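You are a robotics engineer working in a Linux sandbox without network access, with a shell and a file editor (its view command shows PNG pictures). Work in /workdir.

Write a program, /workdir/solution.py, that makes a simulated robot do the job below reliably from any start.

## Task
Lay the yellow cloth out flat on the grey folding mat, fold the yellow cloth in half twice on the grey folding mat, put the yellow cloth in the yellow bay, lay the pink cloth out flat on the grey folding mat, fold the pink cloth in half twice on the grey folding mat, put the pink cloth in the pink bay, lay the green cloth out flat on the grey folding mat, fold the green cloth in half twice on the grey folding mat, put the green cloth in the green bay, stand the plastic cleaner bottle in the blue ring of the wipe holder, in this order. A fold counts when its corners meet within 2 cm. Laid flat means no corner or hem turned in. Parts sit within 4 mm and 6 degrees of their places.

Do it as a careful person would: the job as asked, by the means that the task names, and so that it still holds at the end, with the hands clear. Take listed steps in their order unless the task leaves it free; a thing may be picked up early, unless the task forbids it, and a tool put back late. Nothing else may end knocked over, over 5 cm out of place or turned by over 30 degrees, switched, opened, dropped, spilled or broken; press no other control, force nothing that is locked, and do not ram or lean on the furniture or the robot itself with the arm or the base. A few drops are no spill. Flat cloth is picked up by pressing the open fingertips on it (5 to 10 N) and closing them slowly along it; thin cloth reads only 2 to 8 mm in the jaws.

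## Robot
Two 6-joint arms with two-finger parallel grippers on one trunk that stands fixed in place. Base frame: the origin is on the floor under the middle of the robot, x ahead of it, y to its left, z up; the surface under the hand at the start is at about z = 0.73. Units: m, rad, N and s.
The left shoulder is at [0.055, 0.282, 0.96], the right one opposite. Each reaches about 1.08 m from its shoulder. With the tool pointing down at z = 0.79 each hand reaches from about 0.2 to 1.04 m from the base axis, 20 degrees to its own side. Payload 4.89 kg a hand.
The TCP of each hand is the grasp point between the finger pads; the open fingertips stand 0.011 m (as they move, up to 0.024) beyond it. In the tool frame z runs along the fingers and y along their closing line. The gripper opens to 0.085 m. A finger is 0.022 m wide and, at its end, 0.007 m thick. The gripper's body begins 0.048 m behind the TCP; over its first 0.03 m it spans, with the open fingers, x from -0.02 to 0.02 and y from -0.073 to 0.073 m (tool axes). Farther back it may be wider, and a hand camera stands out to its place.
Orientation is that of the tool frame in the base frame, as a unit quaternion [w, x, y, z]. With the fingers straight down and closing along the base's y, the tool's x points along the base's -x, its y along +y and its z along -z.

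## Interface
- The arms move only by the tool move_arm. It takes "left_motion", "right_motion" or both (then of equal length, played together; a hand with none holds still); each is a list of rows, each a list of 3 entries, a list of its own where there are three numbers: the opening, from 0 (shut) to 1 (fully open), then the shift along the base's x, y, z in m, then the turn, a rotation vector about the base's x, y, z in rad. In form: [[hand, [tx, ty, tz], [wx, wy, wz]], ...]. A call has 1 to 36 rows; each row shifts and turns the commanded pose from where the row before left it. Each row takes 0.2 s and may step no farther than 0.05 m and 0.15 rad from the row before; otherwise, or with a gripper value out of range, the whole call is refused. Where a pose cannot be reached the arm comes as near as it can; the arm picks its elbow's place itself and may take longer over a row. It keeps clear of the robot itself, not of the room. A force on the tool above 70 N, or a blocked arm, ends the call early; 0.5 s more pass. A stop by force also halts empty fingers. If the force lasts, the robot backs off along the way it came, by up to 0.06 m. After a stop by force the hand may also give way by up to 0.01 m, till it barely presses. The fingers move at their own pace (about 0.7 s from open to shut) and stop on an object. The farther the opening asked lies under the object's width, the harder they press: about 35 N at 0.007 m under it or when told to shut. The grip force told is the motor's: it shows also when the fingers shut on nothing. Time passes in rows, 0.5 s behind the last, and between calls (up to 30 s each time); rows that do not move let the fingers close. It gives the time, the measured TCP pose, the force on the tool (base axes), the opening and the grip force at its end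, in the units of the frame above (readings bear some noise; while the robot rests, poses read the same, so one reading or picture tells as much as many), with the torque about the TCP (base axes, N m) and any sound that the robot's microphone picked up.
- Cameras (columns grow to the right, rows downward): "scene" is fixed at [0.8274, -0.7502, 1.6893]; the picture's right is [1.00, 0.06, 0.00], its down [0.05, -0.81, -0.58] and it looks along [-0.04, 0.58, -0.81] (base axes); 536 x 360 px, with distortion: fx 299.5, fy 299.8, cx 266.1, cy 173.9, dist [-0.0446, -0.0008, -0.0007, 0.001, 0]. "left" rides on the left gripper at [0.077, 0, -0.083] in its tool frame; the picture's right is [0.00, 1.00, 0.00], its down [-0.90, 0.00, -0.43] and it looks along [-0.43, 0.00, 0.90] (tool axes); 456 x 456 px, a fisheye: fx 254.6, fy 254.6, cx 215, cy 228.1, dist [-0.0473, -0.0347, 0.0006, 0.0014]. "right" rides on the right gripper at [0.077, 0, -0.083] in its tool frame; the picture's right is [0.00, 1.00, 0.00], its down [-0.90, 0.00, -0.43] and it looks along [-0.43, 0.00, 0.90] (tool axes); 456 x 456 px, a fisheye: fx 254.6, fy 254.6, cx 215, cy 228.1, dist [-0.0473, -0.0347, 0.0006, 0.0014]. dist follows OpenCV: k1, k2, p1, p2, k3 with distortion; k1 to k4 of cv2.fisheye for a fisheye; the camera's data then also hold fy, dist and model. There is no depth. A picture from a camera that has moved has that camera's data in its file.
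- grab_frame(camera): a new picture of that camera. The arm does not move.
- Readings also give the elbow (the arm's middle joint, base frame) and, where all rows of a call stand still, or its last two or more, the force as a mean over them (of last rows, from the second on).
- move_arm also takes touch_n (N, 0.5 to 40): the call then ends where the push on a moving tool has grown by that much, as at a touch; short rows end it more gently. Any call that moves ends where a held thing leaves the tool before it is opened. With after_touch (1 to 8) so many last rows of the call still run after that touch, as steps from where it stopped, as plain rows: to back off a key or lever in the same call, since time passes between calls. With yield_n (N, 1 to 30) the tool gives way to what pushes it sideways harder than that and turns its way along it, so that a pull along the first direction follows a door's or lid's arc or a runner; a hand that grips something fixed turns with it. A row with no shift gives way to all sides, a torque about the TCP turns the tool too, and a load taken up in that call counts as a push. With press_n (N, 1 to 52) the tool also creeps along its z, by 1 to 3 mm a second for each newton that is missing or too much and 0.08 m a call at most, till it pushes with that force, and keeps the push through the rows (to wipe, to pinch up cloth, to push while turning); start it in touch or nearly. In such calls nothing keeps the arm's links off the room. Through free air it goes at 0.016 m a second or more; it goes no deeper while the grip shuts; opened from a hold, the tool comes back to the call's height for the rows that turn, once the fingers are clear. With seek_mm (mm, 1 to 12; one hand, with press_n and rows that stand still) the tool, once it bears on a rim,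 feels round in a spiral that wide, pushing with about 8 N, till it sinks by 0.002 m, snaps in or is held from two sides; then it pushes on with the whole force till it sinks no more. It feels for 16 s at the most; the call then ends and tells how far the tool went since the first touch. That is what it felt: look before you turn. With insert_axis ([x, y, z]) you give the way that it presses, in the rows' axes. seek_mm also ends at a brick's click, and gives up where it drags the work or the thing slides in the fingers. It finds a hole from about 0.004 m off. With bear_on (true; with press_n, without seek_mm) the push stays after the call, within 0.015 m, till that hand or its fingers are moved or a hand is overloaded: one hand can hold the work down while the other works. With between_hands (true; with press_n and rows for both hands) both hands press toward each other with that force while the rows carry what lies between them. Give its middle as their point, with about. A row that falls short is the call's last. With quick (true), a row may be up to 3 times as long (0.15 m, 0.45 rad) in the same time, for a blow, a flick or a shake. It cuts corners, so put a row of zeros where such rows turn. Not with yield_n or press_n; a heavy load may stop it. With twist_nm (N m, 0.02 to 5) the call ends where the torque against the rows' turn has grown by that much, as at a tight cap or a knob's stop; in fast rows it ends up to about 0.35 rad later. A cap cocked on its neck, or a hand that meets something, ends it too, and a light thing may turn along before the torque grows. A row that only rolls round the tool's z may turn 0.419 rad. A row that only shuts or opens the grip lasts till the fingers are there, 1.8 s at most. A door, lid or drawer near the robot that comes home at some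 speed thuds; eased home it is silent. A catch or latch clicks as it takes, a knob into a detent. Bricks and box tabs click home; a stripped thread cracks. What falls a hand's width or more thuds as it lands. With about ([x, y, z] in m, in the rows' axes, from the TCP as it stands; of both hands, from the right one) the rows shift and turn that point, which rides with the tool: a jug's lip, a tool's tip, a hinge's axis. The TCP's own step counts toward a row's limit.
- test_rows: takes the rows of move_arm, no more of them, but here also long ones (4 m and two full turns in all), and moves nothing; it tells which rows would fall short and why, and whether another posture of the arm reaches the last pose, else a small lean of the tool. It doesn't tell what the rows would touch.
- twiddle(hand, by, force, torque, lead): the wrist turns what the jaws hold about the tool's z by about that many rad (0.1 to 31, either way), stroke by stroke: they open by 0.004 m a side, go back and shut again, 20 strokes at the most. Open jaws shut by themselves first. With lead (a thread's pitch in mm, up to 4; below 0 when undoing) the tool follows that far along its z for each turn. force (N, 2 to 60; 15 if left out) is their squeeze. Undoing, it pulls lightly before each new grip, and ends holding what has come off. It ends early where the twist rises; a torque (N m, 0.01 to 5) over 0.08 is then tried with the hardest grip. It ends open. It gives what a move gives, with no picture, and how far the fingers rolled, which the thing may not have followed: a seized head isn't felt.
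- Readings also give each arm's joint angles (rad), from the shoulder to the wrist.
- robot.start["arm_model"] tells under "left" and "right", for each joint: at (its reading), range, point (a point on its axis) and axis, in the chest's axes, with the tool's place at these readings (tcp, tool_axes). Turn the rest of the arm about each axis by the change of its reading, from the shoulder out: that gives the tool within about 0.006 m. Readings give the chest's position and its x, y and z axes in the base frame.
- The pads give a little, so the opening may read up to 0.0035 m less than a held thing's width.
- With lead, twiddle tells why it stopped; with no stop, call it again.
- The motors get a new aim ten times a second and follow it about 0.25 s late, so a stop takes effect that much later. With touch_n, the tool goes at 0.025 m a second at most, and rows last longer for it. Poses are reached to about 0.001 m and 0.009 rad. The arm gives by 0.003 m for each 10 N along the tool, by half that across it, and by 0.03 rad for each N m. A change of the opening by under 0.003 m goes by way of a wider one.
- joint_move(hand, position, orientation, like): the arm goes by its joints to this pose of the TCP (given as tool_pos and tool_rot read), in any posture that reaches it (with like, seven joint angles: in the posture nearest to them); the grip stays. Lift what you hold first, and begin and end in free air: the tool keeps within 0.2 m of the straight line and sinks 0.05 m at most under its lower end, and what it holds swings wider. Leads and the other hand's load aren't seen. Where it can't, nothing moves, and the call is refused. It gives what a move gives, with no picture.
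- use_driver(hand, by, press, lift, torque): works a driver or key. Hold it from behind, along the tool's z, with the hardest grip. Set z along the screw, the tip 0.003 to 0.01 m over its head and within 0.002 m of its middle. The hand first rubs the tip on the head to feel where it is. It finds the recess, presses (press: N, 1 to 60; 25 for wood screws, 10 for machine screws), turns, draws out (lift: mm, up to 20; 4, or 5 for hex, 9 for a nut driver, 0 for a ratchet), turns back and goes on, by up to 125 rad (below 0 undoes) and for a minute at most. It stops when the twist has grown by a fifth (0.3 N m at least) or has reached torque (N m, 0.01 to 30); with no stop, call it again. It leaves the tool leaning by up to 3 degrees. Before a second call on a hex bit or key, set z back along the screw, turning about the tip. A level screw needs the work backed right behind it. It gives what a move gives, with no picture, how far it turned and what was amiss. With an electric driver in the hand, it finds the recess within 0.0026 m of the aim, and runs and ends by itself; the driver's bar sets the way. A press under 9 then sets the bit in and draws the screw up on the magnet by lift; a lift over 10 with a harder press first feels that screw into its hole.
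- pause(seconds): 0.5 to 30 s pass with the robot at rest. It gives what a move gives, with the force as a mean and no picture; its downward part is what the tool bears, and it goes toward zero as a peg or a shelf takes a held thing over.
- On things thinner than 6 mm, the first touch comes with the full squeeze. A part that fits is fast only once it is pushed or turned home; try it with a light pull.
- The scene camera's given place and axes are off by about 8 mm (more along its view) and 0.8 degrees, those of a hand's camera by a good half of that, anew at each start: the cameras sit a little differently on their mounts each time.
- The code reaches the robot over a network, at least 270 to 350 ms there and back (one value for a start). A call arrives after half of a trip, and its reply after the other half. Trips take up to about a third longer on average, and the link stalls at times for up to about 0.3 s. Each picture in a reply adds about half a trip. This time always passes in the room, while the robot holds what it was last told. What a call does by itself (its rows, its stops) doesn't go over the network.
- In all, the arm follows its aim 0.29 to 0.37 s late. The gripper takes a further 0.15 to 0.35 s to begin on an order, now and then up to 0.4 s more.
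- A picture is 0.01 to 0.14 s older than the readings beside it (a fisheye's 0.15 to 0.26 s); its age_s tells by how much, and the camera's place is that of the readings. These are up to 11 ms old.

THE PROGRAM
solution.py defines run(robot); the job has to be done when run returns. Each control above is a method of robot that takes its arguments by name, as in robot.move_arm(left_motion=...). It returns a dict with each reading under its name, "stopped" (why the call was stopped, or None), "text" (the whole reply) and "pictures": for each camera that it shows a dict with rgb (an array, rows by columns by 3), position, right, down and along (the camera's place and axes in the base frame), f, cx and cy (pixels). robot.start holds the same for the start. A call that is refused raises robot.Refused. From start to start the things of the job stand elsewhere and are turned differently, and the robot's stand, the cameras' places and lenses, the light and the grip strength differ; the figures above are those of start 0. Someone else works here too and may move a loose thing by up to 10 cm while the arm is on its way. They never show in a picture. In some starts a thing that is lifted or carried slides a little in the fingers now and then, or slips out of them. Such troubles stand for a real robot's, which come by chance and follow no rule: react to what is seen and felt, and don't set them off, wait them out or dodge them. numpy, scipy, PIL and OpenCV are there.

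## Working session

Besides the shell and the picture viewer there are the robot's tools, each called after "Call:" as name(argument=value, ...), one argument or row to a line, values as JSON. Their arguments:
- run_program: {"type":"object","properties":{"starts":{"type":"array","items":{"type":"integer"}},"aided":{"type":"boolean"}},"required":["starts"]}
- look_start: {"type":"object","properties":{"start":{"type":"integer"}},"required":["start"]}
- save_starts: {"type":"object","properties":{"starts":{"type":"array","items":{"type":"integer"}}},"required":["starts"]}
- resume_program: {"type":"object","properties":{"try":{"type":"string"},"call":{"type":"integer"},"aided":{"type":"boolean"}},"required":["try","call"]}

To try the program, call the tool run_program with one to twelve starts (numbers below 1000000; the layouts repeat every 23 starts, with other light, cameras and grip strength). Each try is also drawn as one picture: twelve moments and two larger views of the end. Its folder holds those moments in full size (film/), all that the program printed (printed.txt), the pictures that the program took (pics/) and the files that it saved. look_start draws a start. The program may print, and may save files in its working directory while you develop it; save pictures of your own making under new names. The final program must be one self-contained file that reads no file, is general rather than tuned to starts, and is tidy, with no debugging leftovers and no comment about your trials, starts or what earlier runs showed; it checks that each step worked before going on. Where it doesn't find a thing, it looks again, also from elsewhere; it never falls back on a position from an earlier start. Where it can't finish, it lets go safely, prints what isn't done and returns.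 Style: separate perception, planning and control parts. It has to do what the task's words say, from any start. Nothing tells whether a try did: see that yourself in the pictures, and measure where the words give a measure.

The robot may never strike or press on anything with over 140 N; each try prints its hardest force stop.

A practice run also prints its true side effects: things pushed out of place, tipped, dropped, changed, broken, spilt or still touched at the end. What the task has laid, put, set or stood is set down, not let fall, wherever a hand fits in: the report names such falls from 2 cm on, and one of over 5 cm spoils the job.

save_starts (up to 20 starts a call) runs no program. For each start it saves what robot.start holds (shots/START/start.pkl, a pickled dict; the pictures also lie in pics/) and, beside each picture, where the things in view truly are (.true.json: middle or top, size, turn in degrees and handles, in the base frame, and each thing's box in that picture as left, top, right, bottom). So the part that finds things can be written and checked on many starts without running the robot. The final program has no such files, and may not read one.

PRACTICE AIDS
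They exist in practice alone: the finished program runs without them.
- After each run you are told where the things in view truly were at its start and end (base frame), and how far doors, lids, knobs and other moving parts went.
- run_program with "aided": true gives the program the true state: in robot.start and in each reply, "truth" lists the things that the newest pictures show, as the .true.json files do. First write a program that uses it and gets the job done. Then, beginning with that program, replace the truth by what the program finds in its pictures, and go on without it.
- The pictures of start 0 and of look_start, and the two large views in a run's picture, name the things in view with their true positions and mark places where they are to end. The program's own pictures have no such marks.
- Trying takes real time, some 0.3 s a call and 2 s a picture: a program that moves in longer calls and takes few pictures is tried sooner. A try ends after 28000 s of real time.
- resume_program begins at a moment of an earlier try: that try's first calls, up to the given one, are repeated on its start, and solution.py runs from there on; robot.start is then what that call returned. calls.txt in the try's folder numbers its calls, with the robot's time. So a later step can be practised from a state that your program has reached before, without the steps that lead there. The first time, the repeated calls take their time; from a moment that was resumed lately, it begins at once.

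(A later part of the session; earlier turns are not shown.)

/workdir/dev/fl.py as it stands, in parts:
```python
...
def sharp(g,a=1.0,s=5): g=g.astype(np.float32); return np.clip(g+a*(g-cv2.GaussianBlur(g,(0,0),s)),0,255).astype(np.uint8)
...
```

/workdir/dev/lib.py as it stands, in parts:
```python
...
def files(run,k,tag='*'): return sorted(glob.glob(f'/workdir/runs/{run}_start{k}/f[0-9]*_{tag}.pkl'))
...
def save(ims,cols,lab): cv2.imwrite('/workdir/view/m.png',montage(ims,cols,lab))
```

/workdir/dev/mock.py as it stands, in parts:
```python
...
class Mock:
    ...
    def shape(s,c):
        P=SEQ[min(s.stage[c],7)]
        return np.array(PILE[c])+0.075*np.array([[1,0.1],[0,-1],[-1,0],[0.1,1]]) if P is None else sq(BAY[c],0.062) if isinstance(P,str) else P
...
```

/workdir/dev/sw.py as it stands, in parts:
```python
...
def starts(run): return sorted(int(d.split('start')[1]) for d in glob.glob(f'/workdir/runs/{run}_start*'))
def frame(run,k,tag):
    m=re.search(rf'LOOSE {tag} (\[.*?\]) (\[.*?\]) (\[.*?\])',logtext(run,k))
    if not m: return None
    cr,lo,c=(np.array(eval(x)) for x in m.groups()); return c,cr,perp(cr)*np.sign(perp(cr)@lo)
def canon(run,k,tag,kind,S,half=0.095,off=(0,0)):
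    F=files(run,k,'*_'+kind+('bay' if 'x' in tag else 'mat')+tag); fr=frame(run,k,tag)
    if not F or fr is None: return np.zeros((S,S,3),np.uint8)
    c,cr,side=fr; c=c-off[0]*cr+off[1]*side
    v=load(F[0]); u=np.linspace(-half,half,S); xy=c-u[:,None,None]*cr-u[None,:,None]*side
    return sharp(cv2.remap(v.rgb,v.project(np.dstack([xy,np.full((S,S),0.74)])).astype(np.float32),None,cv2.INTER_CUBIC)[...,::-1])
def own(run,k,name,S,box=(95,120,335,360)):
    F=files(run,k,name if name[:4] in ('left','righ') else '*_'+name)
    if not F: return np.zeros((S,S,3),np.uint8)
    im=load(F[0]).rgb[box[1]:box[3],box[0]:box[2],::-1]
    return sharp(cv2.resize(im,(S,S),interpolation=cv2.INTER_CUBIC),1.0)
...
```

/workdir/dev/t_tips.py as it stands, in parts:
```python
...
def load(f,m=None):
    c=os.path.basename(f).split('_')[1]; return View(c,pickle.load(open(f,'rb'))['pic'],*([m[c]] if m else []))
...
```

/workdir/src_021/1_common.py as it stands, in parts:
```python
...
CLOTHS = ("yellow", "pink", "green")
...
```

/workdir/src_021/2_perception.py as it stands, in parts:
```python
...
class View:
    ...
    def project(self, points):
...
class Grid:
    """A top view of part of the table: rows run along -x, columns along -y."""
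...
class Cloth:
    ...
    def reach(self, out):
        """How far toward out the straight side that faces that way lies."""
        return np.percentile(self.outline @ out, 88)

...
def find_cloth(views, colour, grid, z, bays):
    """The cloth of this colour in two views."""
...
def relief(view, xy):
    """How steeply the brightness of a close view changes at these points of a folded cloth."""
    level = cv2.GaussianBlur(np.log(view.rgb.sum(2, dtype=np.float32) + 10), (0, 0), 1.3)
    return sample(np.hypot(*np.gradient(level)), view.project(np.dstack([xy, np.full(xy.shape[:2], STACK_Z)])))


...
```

View /workdir/view/m.png

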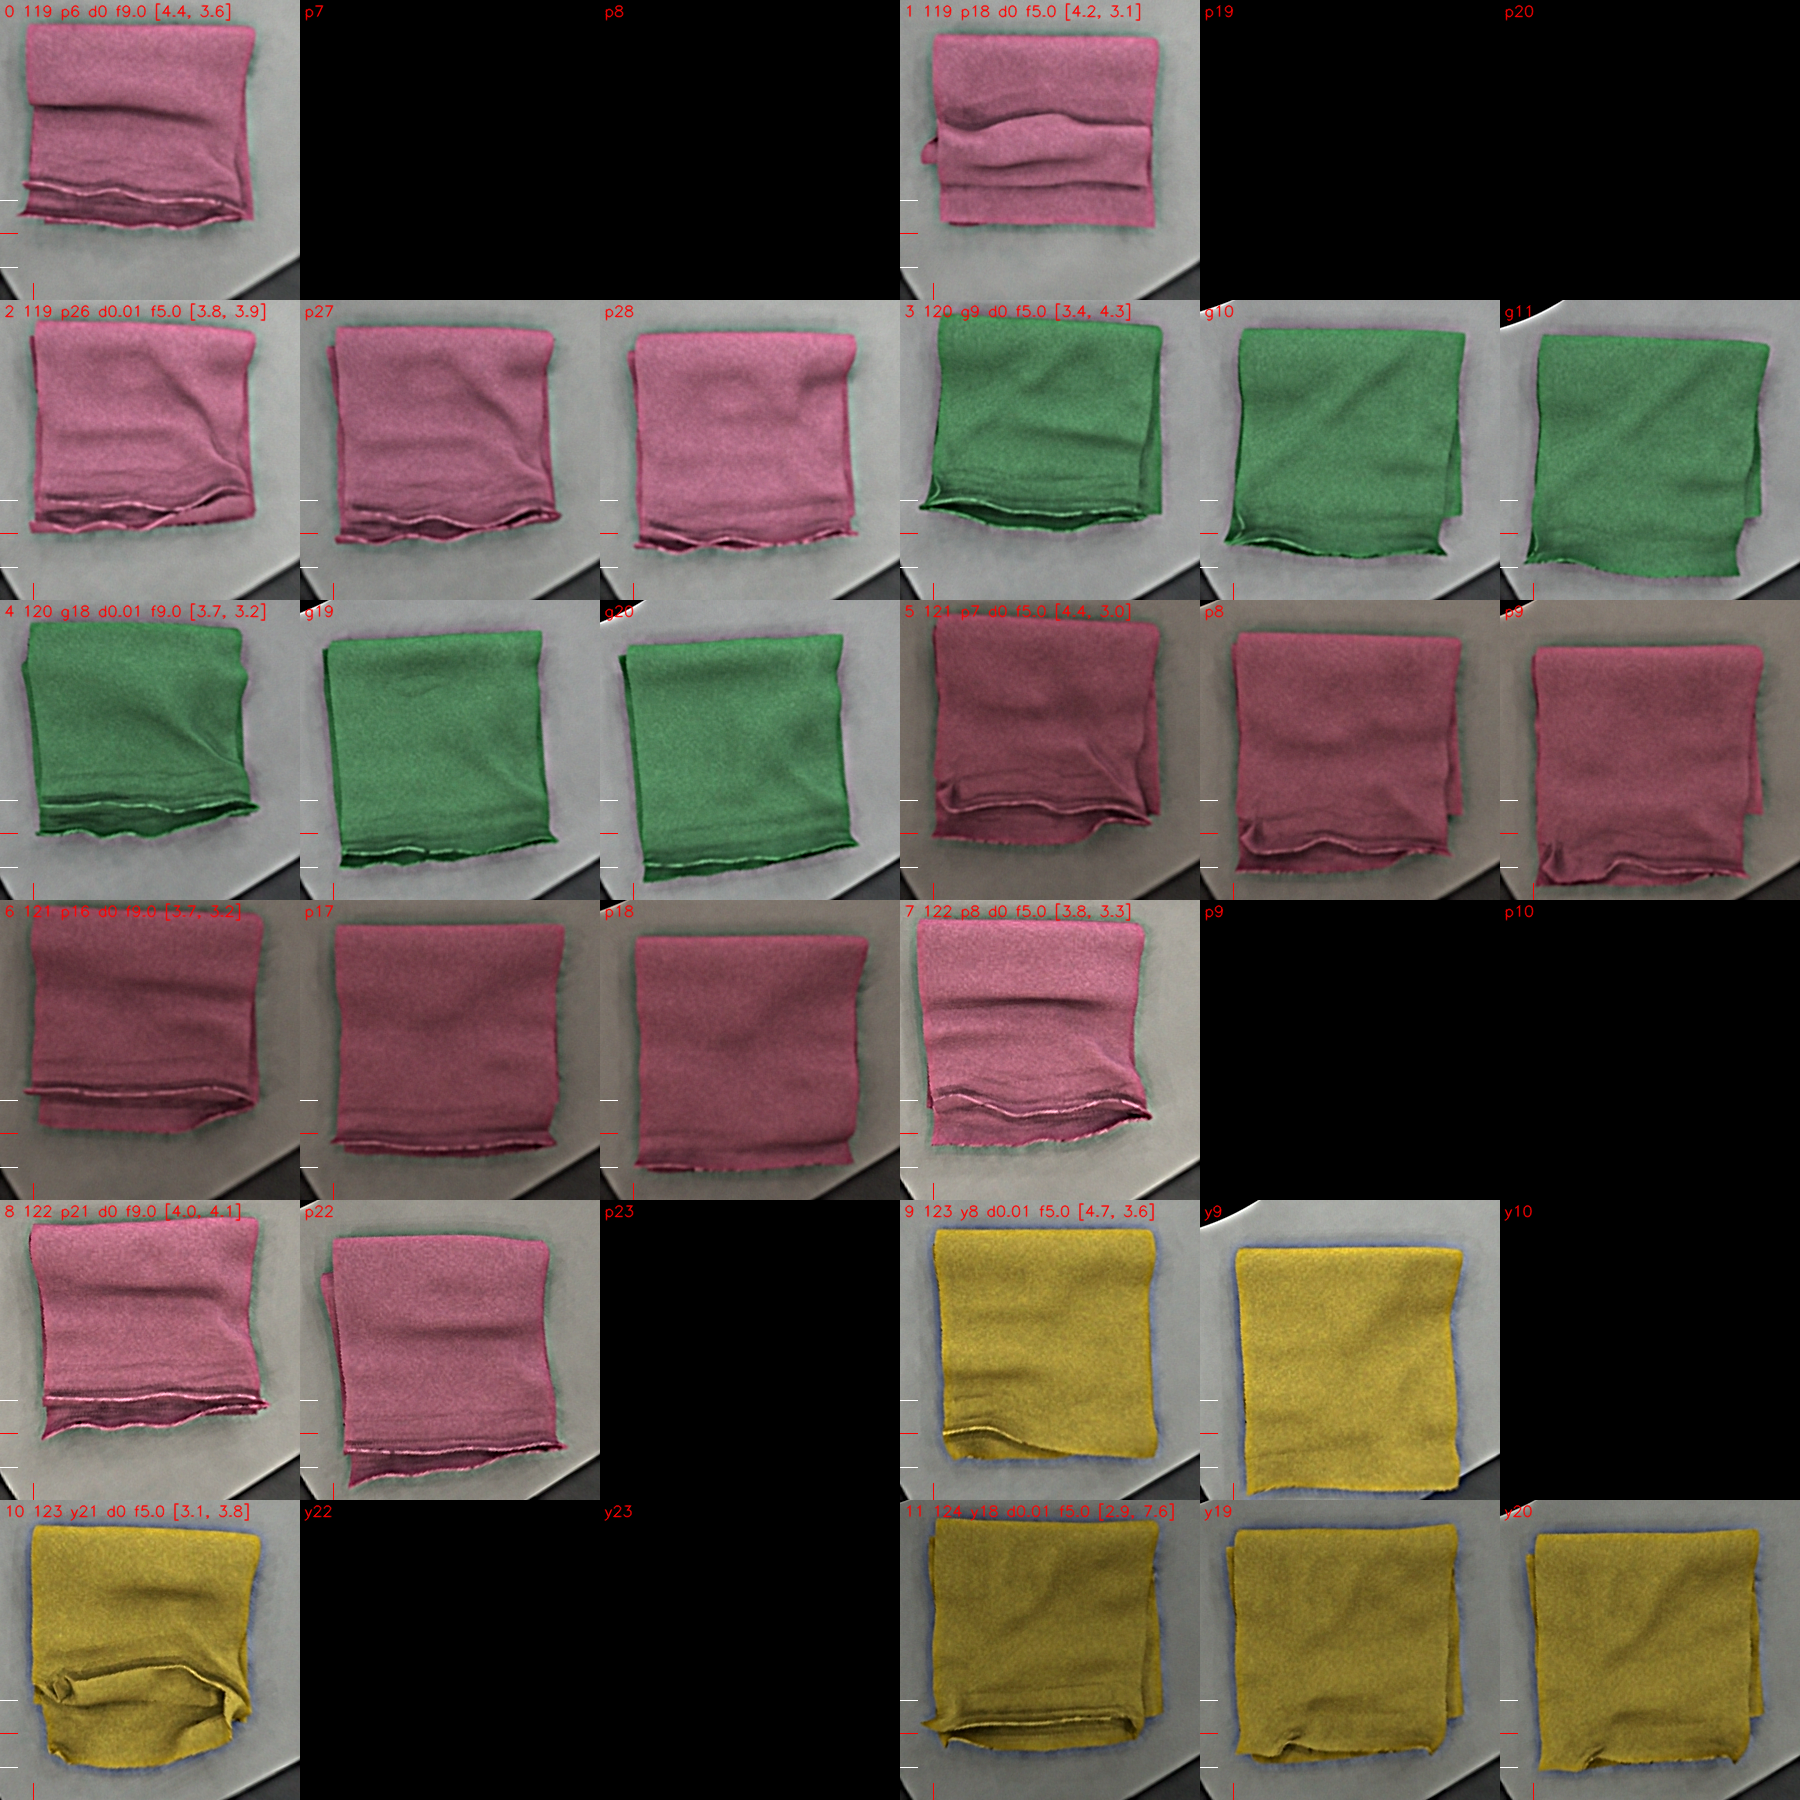

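```bash
cd /workdir; python3 dev/ev.py 021 12 24 300 l; cp view/m.png view/m1.png; python3 dev/ev.py 021 2 24 220 k; python3 dev/fo.py 021 | cut -c1-220
```

```text
0 119 p5 None None [[4.4, 3.6]] FOLDS None []
      pre sides [259, 127, 258, 129] gaps [4, 4, 1, 2] | post sides [117, 137, 118, 126] gaps [1, 8, 3, 2] QUART -0.0079 0.0078 [0.0011, 0.0081, 0.0034, 0.0023] 0.9341 0.0922
1 119 p17 None None [[4.2, 3.1]] FOLDS None []
      pre sides [262, 129, 252, 123] gaps [9, 7, 1, 2] | post sides [113, 127, 112, 128] gaps [2, 4, 1, 3] QUART -0.0135 0.0079 [0.0021, 0.004, 0.0007, 0.003] 0.8824 0.0349
2 119 p25 None None [[3.8, 3.9]] FOLDS 2 []
      pre sides [259, 129, 259, 125] gaps [1, 5, 1, 3] | post sides [125, 135, 115, 127] gaps [3, 5, 2, 3] QUART -0.0038 0.0069 [0.0031, 0.0054, 0.0019, 0.0033] 0.9523 0.0902
3 120 g8 None None [[3.4, 4.3]] FOLDS 2 []
      pre sides [264, 126, 256, 125] gaps [4, 6, 1, 2] | post sides [119, 144, 121, 126] gaps [1, 8, 8, 2] QUART -0.0026 0.0133 [0.0008, 0.0075, 0.0081, 0.0017] 0.976 0.1022
4 120 g17 None None [[3.7, 3.2]] FOLDS 2 []
      pre sides [259, 127, 258, 125] gaps [4, 2, 2, 0] | post sides [127, 129, 116, 128] gaps [4, 7, 4, 1] QUART -0.0026 0.0059 [0.0038, 0.0066, 0.0042, 0.0012] 0.944 0.0607
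5 121 p6 None None [[4.4, 3.0]] FOLDS 2 []
      pre sides [261, 123, 259, 125] gaps [4, 6, 2, 1] | post sides [135, 134, 124, 127] gaps [2, 9, 6, 1] QUART 0.0075 0.0056 [0.0017, 0.0088, 0.0062, 0.0007] 1.0215 0.1005
6 121 p15 None None [[3.7, 2.7], [3.7, 3.2]] FOLDS 2 []
      pre sides [268, 127, 265, 128] gaps [2, 13, 7, 4] | post sides [131, 139, 128, 128] gaps [0, 8, 12, 2] QUART 0.0043 0.01 [0.0001, 0.0079, 0.0116, 0.0017] 1.0328 0.089
7 122 p7 None None [[3.8, 3.3]] FOLDS None []
      pre sides [258, 129, 259, 126] gaps [2, 3, 1, 2] | post sides [135, 129, 128, 128] gaps [1, 9, 9, 3] QUART 0.0075 0.0029 [0.001, 0.0092, 0.0093, 0.0026] 1.012 0.083
8 122 p20 None None [[4.0, 4.1]] FOLDS 2 []
      pre sides [261, 128, 259, 127] gaps [2, 4, 2, 1] | post sides [122, 128, 117, 128] gaps [1, 4, 1, 2] QUART 0.0009 0.0061 [0.0013, 0.004, 0.0006, 0.0023] 0.9301 0.049
9 123 y7 None None [[4.7, 3.6]] FOLDS 2 []
      pre sides [265, 124, 258, 126] gaps [6, 7, 1, 1] | post sides [137, 125, 137, 128] gaps [4, 5, 4, 3] QUART 0.0116 0.0083 [0.0039, 0.0049, 0.0042, 0.0032] 1.0519 0.0339
10 123 y20 None None [[3.1, 3.8]] FOLDS None []
      pre sides [262, 126, 256, 127] gaps [11, 6, 6, 7] | post sides [149, 121, 130, 131] gaps [4, 17, 17, 4] QUART 0.0179 0.0011 [0.0042, 0.0167, 0.0174, 0.0036] 1.0275 0.1641
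11 124 y17 None None [[2.9, 7.6]] FOLDS 2 []
      pre sides [263, 128, 262, 125] gaps [2, 7, 1, 8] | post sides [134, 139, 131, 129] gaps [6, 6, 18, 2] QUART 0.0065 0.0126 [0.0061, 0.0065, 0.0185, 0.002] 1.0516 0.125
12 125 y5 None None [[4.8, 3.8]] FOLDS 2 []
      pre sides [260, 127, 261, 127] gaps [4, 6, 6, 2] | post sides [129, 139, 132, 126] gaps [2, 7, 13, 3] QUART 0.0063 0.0075 [0.0015, 0.0073, 0.0126, 0.0027] 1.0385 0.0787
13 125 p23 None None [[7.6, 2.6], [6.9, 3.7]] FOLDS 2 []
      pre sides [259, 127, 261, 127] gaps [5, 3, 1, 2] | post sides [139, 127, 128, 127] gaps [2, 10, 11, 2] QUART 0.0135 0.0033 [0.0017, 0.0102, 0.0107, 0.0022] 1.0144 0.0844
14 126 y9 None None [[3.6, 6.3]] FOLDS 2 []
      pre sides [264, 128, 260, 127] gaps [4, 5, 0, 1] | post sides [127, 139, 130, 126] gaps [0, 4, 13, 2] QUART 0.0049 0.0105 [0.0002, 0.0043, 0.0134, 0.0025] 1.0311 0.0831
15 126 y22 None None [[3.4, 8.7]] FOLDS 2 []
      pre sides [266, 124, 253, 124] gaps [5, 8, 3, 0] | post sides [128, 127, 116, 129] gaps [5, 4, 2, 3] QUART -0.0022 0.01 [0.0049, 0.0041, 0.0019, 0.0028] 0.9445 0.0611
16 127 p20 None None [[4.1, 3.1]] SETBACK the cloth slipped out []
      pre sides [262, 126, 255, 122] gaps [7, 4, 0, 4] | post  
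17 128 p11 None None [[4.0, 2.9]] FOLDS 2 []
      pre sides [256, 128, 257, 124] gaps [3, 8, 3, 0] | post sides [134, 128, 115, 125] gaps [3, 12, 1, 4] QUART 0.0055 -0.0001 [0.003, 0.0115, 0.0013, 0.0043] 0.9454 0.1381
18 128 p24 None None [[3.5, 3.4]] FOLDS 2 []
      pre sides [256, 128, 258, 125] gaps [4, 6, 1, 2] | post sides [135, 136, 112, 126] gaps [2, 8, 2, 2] QUART 0.0026 0.0066 [0.0023, 0.0079, 0.002, 0.0018] 0.9816 0.1681
19 129 p9 None None [[3.2, 7.0]] FOLDS 2 []
      pre sides [259, 126, 258, 125] gaps [4, 4, 1, 3] | post sides [136, 136, 111, 125] gaps [1, 20, 0, 2] QUART 0.0025 0.0046 [0.0009, 0.0203, 0.0, 0.0025] 0.9468 0.2333
20 129 p24 None None [[2.1, 3.2]] FOLDS 2 []
      pre sides [260, 123, 256, 126] gaps [4, 7, 3, 4] | post sides [128, 131, 122, 123] gaps [3, 12, 5, 2] QUART 0.0038 0.0064 [0.0027, 0.012, 0.0049, 0.0025] 0.9573 0.0629
21 130 g9 None None [[3.2, 2.8]] FOLDS 2 []
      pre sides [261, 126, 258, 125] gaps [6, 5, 2, 1] | post sides [123, 140, 126, 121] gaps [1, 7, 10, 1] QUART 0.001 0.013 [0.0008, 0.0067, 0.0096, 0.0007] 0.9873 0.0933
```

View /workdir/view/m1.png

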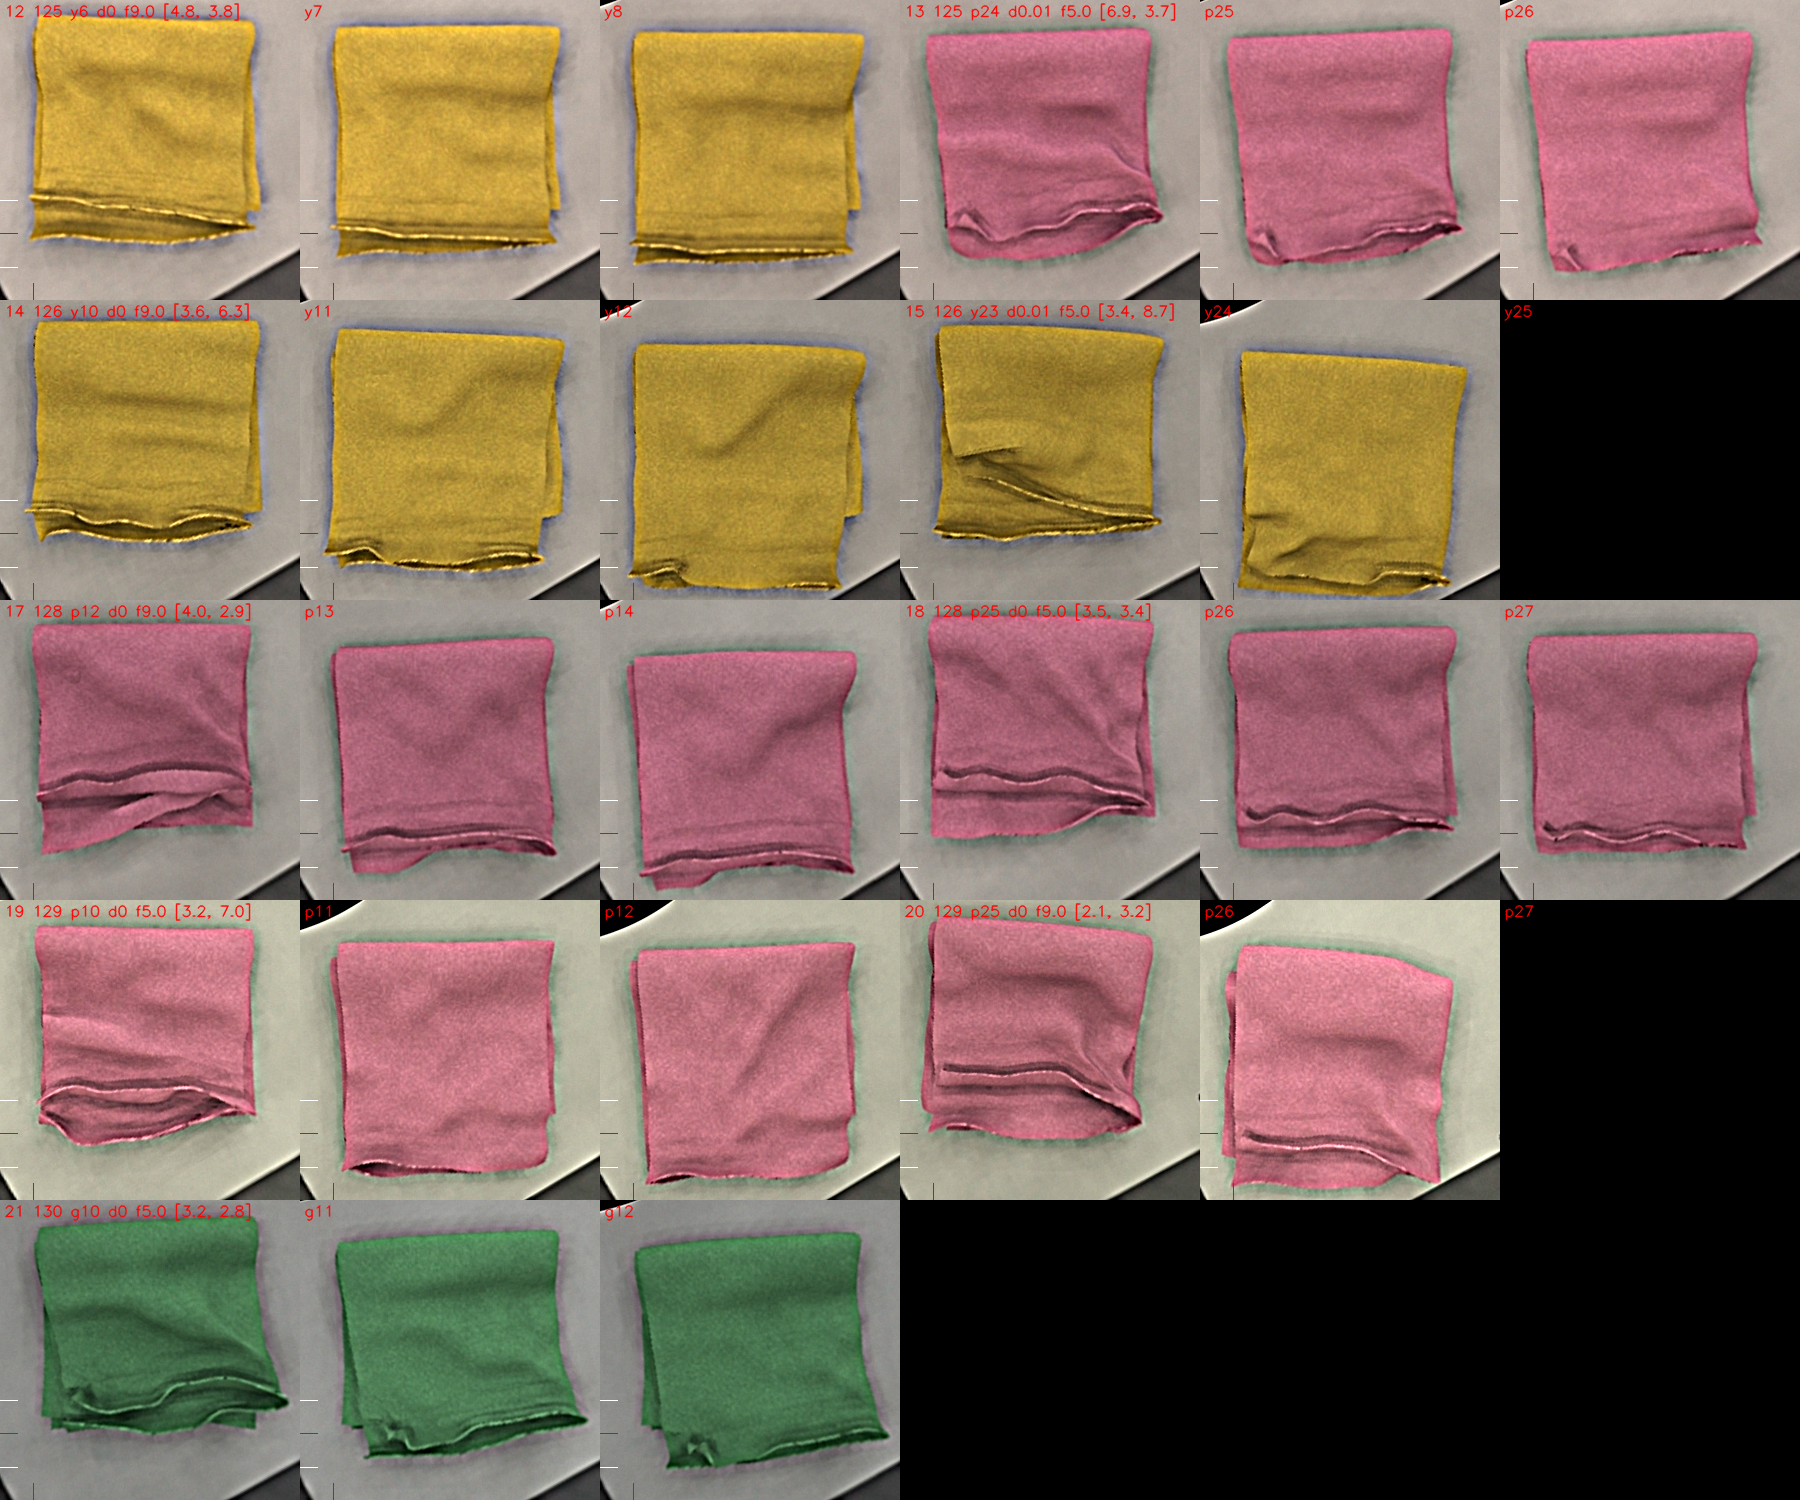

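```bash
cd /workdir; cat > /tmp/b.py <<'E'
import sys; sys.argv=['x']
exec(open('/workdir/dev/fo.py').read().split("if __name__=='__main__':\n    run=ARG")[0])
ims=[];lab=[];S=360
for k,t in ((119,'p28'),(125,'y8'),(128,'p28')):
    ims+=[canon('021',k,t,'l',S),own('021',k,'kmat'+t,S),canon('021',k,t+'x1','l',S),own('021',k,'kbay'+t+'x1',S)]; lab+=['%s %s'%(k,t),'','bay','']
for k,ts in ((121,('p16','p17','p18')),(129,('p10','p11','p12')),(120,('g18','g19','g20')),(126,('y10','y11','y12')))[:2]:
    ims+=[own('021',k,'kmat'+t,S) for t in ts]+[np.zeros((S,S,3),np.uint8)]; lab+=['%s %s'%(k,t) for t in ts]+['']
save(ims,4,lab)
E
python3 /tmp/b.py; grep -B12 "SETBACK the cloth slipped" runs/021_start127/log.txt | cut -c1-200 | tail -14
```

```text
     left [0.7126, 0.034, 0.7609] err [-0.7, -2.3, -0.3] yaw -2.14 lean 0.45 F [-0.3, 0.2, 0.7] gap 0.0473 0.0
     right [0.6575, -0.053, 0.7585] err [-0.2, -1.3, -0.7] yaw 1.00 lean 0.08 F [0.6, -0.1, -0.2] gap 0.0473 0.1
t 567.6 real 2686 rows 13 {'press_n': 9.0} []
     left [0.7311, 0.0224, 0.76] err [-2.0, -1.3, -1.2] yaw -2.14 lean 0.45 F [-5.7, 4.0, 8.6] gap 0.0041 27.0
     right [0.6762, -0.0617, 0.7584] err [-1.3, 2.6, -0.8] yaw 1.00 lean 0.08 F [-4.1, 2.9, 8.7] gap 0.0031 37.7
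t 569.0 real 2694 rows 2 {} []
     left [0.732, 0.0223, 0.7599] err [0.9, -0.1, -0.6] yaw -2.14 lean 0.45 F [-2.1, 1.7, 5.0] gap 0.0041 27.3
     right [0.6784, -0.0631, 0.7588] err [2.2, -1.4, -0.1] yaw 1.00 lean 0.08 F [-2.0, 2.0, 2.9] gap 0.0031 37.5
PINCH {'left': 0.0041, 'right': 0.0031}
t 570.5 real 2706 rows 3 {} []
     left [0.7368, 0.0154, 0.7669] err [-0.8, -1.3, -0.9] yaw -2.14 lean 0.45 F [-2.8, -5.7, 2.4] gap 0.0041 26.5
     right [0.6874, -0.0757, 0.767] err [1.1, -0.1, 1.1] yaw 1.00 lean 0.08 F [1.3, 5.8, 1.6] gap 0.0024 37.9
SETBACK the cloth slipped out
```

View /workdir/view/m.png

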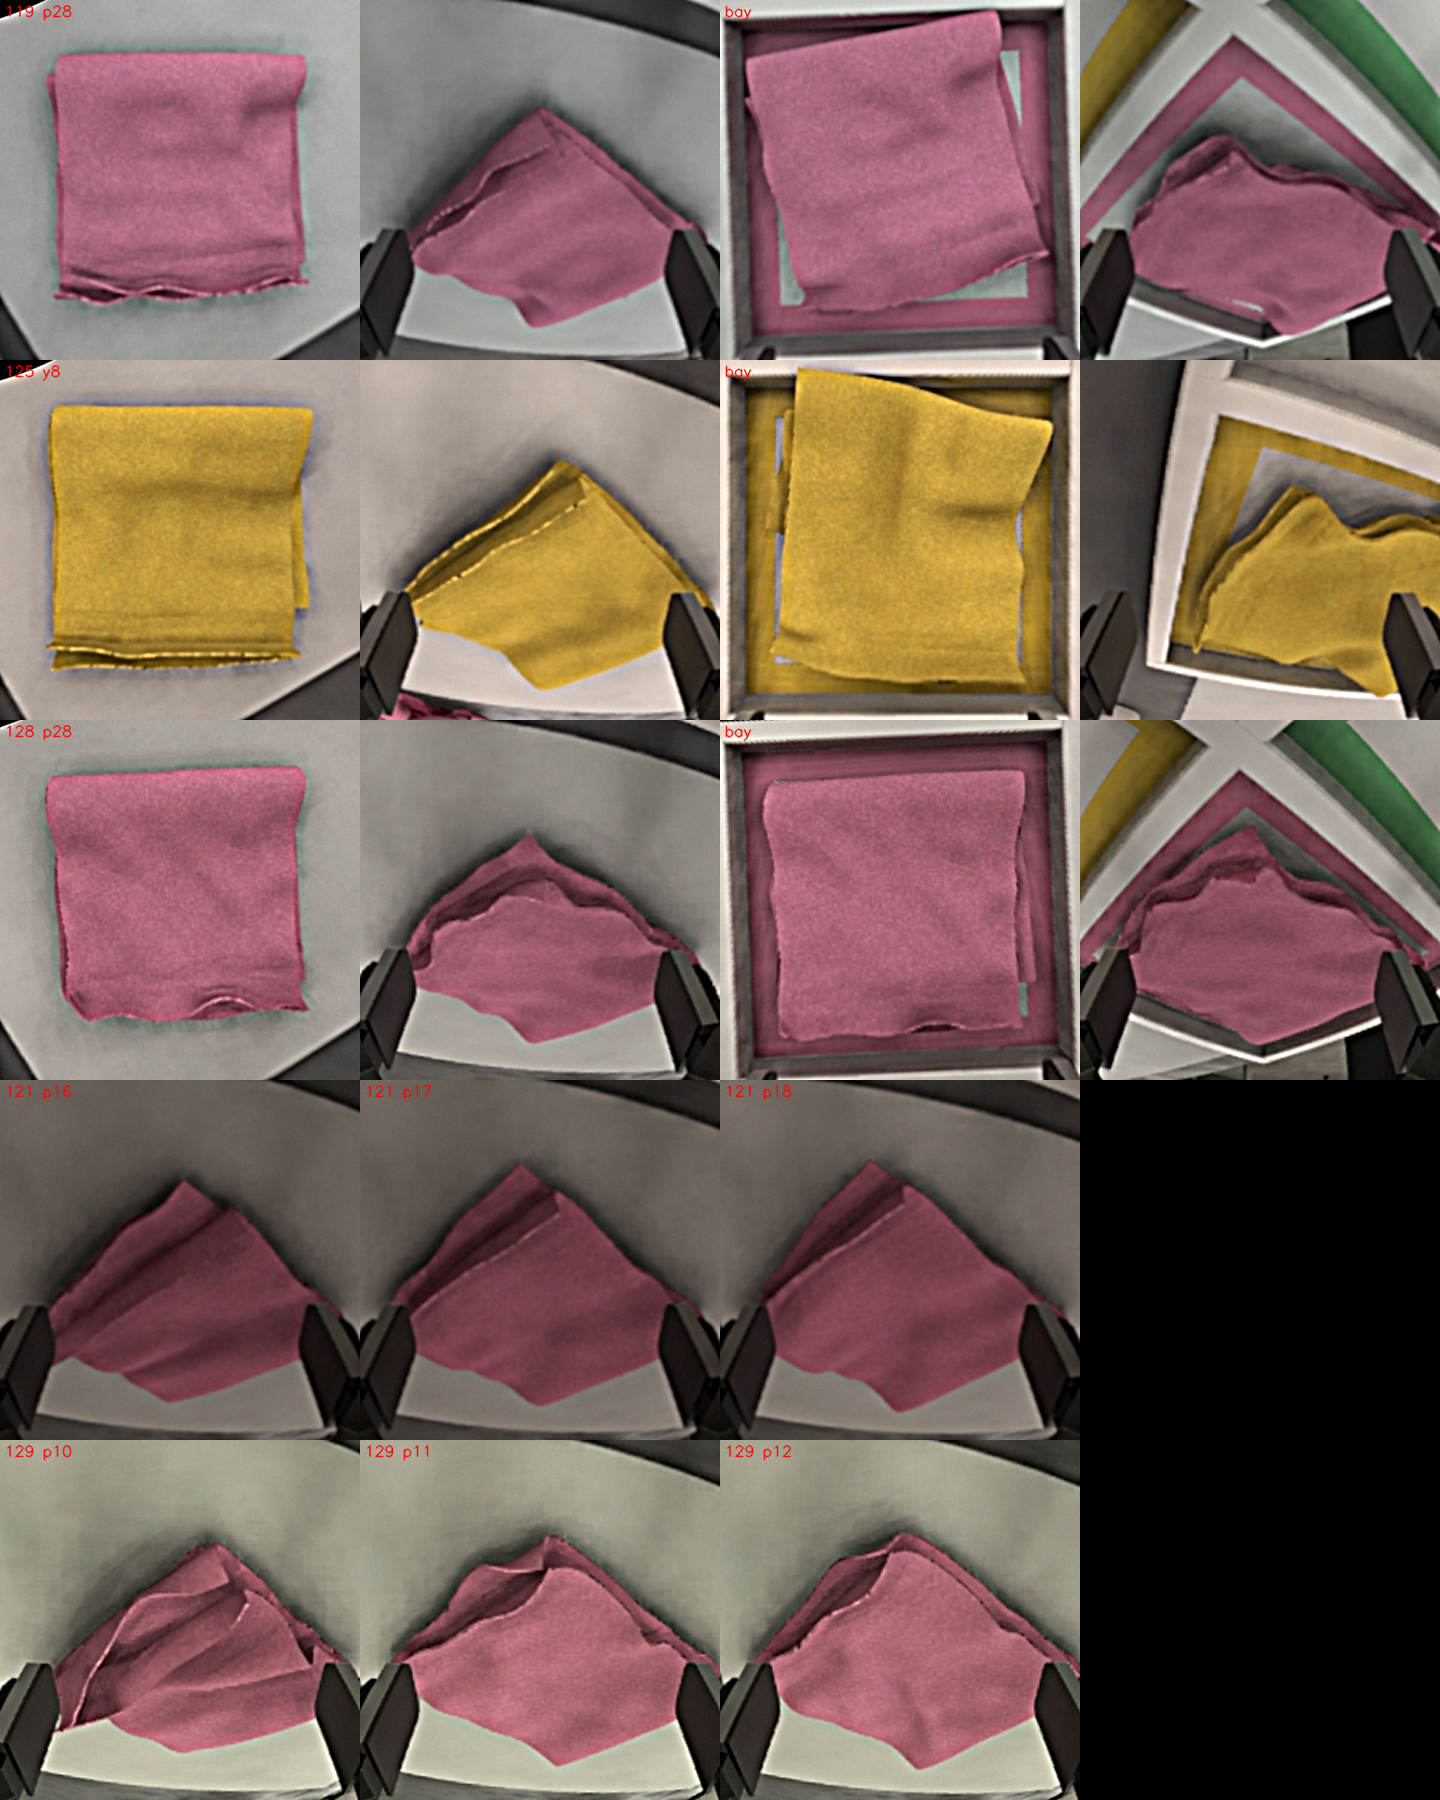

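```bash
cd /workdir; for k in 119 125 128; do grep -A28 "chosen ST" runs/021_start$k/log.txt | grep -E "chosen|right \[|PINCH|rows" | cut -c1-150 | head -24; echo; done; cat > /tmp/b.py <<'E'
import sys; sys.argv=['x']
exec(open('/workdir/dev/fo.py').read().split("if __name__=='__main__':\n    run=ARG")[0])
S=700
ims=[canon('021',125,'y8x1','l',S),own('021',125,'kbayy8x1',S,(60,100,400,440))]
save(ims,2,['',''])
E
python3 /tmp/b.py
```

```text
chosen ST {'right': ([0.86, -0.169], 0.26)}
t 793.9 real 3344 rows 18 {} []
     right [0.8609, -0.1694, 0.7578] err [0.1, 1.6, -1.0] yaw 0.26 lean 0.08 F [0.1, -0.5, 0.1] gap 0.0531 0.1
t 798.2 real 3366 rows 13 {'press_n': 9.0} []
     right [0.8543, -0.1463, 0.76] err [0.4, -0.8, 1.2] yaw 0.26 lean 0.08 F [-0.5, -0.6, 7.3] gap 0.004 22.0
t 799.7 real 3373 rows 2 {} []
     right [0.8544, -0.1461, 0.7603] err [0.1, 0.2, -0.2] yaw 0.27 lean 0.08 F [-0.6, -1.6, 3.5] gap 0.004 21.3
PINCH {'right': 0.004}
t 803.7 real 3393 rows 14 {} []
     right [0.657, -0.2614, 0.9476] err [-0.9, 2.0, -1.9] yaw 0.78 lean 0.08 F [-0.3, 0.2, 0.1] gap 0.004 21.8
t 806.5 real 3409 rows 9 {} []
     right [0.7624, -0.3698, 0.7634] err [-0.4, -0.6, -1.1] yaw 0.78 lean 0.08 F [-1.1, 0.7, 3.2] gap 0.004 21.5
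t 811.3 real 3422 rows 18 {} []
     right [0.8026, -0.1653, 0.9737] err [-1.2, 1.5, -2.3] yaw 0.00 lean 0.00 F [0.1, 1.1, 1.0] gap 0.0848 0.2
t 814.5 real 3426 rows 11 {} []
     right [0.7235, -0.2664, 0.9765] err [0.5, -0.5, 0.5] yaw 0.00 lean 0.00 F [0.5, -0.3, 0.9] gap 0.0848 0.1
t 817.4 real 3431 rows 6 {} []
     right [0.723, -0.4068, 0.9746] err [0.0, -0.9, -1.4] yaw 0.00 lean 0.00 F [-0.3, -0.6, 0.0] gap 0.0848 0.1
t 820.3 real 3437 rows 7 {} []

chosen ST {'right': ([0.876, -0.166], 0.25)}
t 230.5 real 938 rows 18 {} []
     right [0.8773, -0.1678, 0.7567] err [1.3, 0.3, -2.1] yaw 0.25 lean 0.08 F [-0.3, -0.4, -1.0] gap 0.0532 0.0
t 234.0 real 969 rows 13 {'press_n': 9.0} []
     right [0.8714, -0.1438, 0.7601] err [2.1, -1.4, 1.3] yaw 0.25 lean 0.08 F [0.6, -4.0, 8.9] gap 0.0032 20.7
t 235.3 real 981 rows 2 {} []
     right [0.8706, -0.1428, 0.7604] err [-0.8, 1.0, -0.2] yaw 0.25 lean 0.08 F [1.1, -2.1, 4.1] gap 0.0032 21.0
PINCH {'right': 0.0032}
t 237.4 real 997 rows 6 {} []
     right [0.8735, -0.1631, 0.7576] err [-1.8, 2.1, -1.2] yaw 0.25 lean 0.08 F [-0.2, -0.4, -0.2] gap 0.0572 0.0
t 240.9 real 1022 rows 13 {'press_n': 9.0} []
     right [0.8688, -0.1389, 0.76] err [0.2, 0.6, 1.2] yaw 0.25 lean 0.08 F [0.8, -3.4, 8.4] gap 0.0045 20.7
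t 242.2 real 1034 rows 2 {} []
     right [0.8676, -0.1381, 0.7606] err [-1.2, 0.8, 0.1] yaw 0.26 lean 0.09 F [1.6, -0.9, 3.8] gap 0.0045 20.9
PINCH {'right': 0.0045}
t 245.6 real 1057 rows 12 {} []
     right [0.8359, -0.2613, 0.9467] err [-2.4, 0.9, -2.8] yaw 0.79 lean 0.08 F [-0.2, -0.2, 0.5] gap 0.0045 20.3
t 248.3 real 1076 rows 9 {} []
     right [0.942, -0.3653, 0.7633] err [-1.7, 2.3, -1.2] yaw 0.79 lean 0.08 F [0.6, -0.4, 1.4] gap 0.0045 20.4
t 252.8 real 1090 rows 18 {} []
     right [0.8038, -0.1635, 0.9722] err [-1.5, 1.0, -3.8] yaw 0.00 lean 0.00 F [-0.2, -0.6, -0.9] gap 0.0855 0.0
t 255.9 real 1094 rows 11 {} []
     right [0.9027, -0.2634, 0.9771] err [-1.1, 1.3, 1.1] yaw 0.00 lean 0.00 F [-0.8, 0.2, 0.5] gap 0.0855 0.1

chosen ST {'right': ([0.862, -0.173], 0.22)}
t 733.2 real 3187 rows 18 {} []
     right [0.8618, -0.1766, 0.7585] err [-0.4, -2.4, -0.3] yaw 0.22 lean 0.08 F [-0.8, 0.5, -0.1] gap 0.0531 0.1
t 736.9 real 3209 rows 13 {'press_n': 9.0} []
     right [0.8573, -0.1491, 0.7601] err [0.9, -0.7, 1.3] yaw 0.22 lean 0.08 F [0.5, -3.1, 7.2] gap 0.0032 43.7
t 738.4 real 3220 rows 2 {} []
     right [0.8571, -0.149, 0.7604] err [-0.2, 0.1, -0.2] yaw 0.22 lean 0.08 F [0.6, -1.0, 3.4] gap 0.0032 44.0
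PINCH {'right': 0.0032}
t 740.6 real 3232 rows 6 {} []
     right [0.8592, -0.1714, 0.7567] err [-2.3, -0.1, -2.1] yaw 0.22 lean 0.08 F [-0.1, 1.6, 0.1] gap 0.0577 0.1
t 744.3 real 3254 rows 13 {'press_n': 9.0} []
     right [0.8544, -0.1468, 0.7602] err [-1.4, -1.4, 1.4] yaw 0.22 lean 0.08 F [0.8, -4.0, 7.0] gap 0.0039 6.7
t 745.7 real 3263 rows 2 {} []
     right [0.8536, -0.1464, 0.7605] err [-0.8, 0.4, -0.2] yaw 0.22 lean 0.08 F [0.4, -1.2, 3.8] gap 0.0039 7.0
t 748.0 real 3277 rows 4 {} []
     right [0.8539, -0.1457, 0.7609] err [-0.5, 1.1, -1.0] yaw 0.22 lean 0.08 F [0.3, 0.9, 2.7] gap 0.0031 43.8
PINCH {'right': 0.0031}
t 750.9 real 3291 rows 6 {} []
     right [0.8611, -0.1663, 0.7573] err [0.2, 2.1, -1.5] yaw 0.22 lean 0.08 F [-0.3, -1.0, 0.5] gap 0.0612 0.0
t 754.1 real 3305 rows 7 {} []
     right [0.8589, -0.1683, 0.9009] err [-2.0, 0.1, -2.1] yaw 0.22 lean 0.08 F [0.3, -0.5, 0.2] gap 0.0298 0.1
t 757.3 real 3309 rows 11 {} []
     right [0.8033, -0.1646, 0.9739] err [-0.7, 1.1, -2.1] yaw 0.00 lean 0.00 F [-0.8, -0.5, -0.7] gap 0.0854 0.2
chosen ST {'right': ([0.862, -0.16], 0.25)}
```

View /workdir/view/m.png

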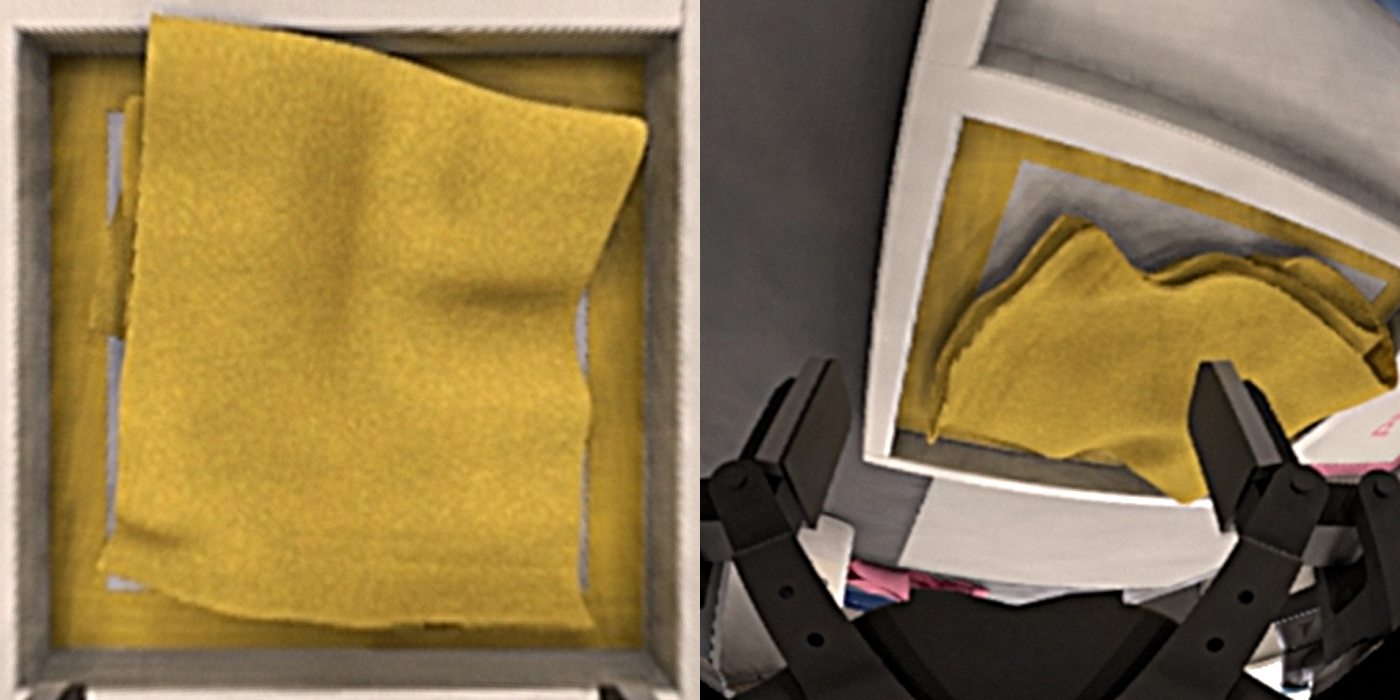

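```bash
cd /workdir; cat > dev/pf.py <<'E'
"""relief profiles of the layer ends"""
import sys; A3=sys.argv; sys.argv=['x']
exec(open('/workdir/dev/ev.py').read().split("if __name__=='__main__':\n    run=A2")[0])
def cloth_at(run,k,tag):
    F=[f for f in files(run,k,'*_'+tag) if 'scene' not in f][:2]; col={c[0]:c for c in CLOTHS}[tag[0]]
    return find_cloth([load(f) for f in F],col,Grid(np.array([0.8,-0.055]),0.25,0.001),0.733,dict(zip(CLOTHS,HOLD)))
def samples(run):
    f='/tmp/pf%s.pkl'%run
    if os.path.exists(f): return pickle.load(open(f,'rb'))
    out=[]
    for k in starts(run):
        for F in files(run,k,'*_lmat*'):
            tag=F.split('lmat')[1][:-4]; fr=frame(run,k,tag)
            if fr is None: continue
            c=cloth_at(run,k,tag); out.append((k,tag,F,c.outline,fr[2],-fr[1]))
    pickle.dump(out,open(f,'wb')); return out
if __name__=='__main__':
    run=A3[1]; lo,hi=int(A3[2]),int(A3[3]); ims=[];lab=[]
    for k,tag,F,outline,hem,end in samples(run)[lo:hi]:
        v=load(F); h=(outline@hem).max(); reach=(outline@end).max()+0.004-np.arange(0,0.07,0.001)
        xy=(h-np.arange(0.06,0.003,-0.001))[:,None,None]*hem+reach[:,None]*end
        rel=relief(v,xy); total=np.zeros(len(reach))
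        for gain in np.minimum(rel,0.08): total=gain+np.maximum(total,np.maximum(np.r_[total[1:],0],np.r_[0,total[:-1]])-0.03)
        total/=len(rel)
        xy2=(h+0.005-np.arange(0,0.075,0.001/3))[None,:,None]*hem+(reach[-1]+np.arange(0,0.07,0.001/3))[:,None,None]*end
        im=sharp(cv2.remap(v.rgb,v.project(np.dstack([xy2,np.full(xy2.shape[:2],0.74)])).astype(np.float32),None,cv2.INTER_CUBIC)[...,::-1])
        im=np.hstack([im,np.full((im.shape[0],85,3),255,np.uint8)]).copy(); W=im.shape[1]-85
        for g in (0.02,0.04,0.06): cv2.line(im,(W+int(g*1000),0),(W+int(g*1000),300),(200,200,200))
        cv2.polylines(im,[np.array([[W+t*1000,(r-reach[-1])*3000] for t,r in zip(total,reach)]).astype(np.int32)],False,(255,0,0))
        ims.append(im); lab.append('%s %s'%(k,tag))
    save(ims,6,lab)
E
time python3 dev/pf.py 021 0 54
```

```text
real	0m3.:00s
user	0m3.624s
sys	0m0.533s
```

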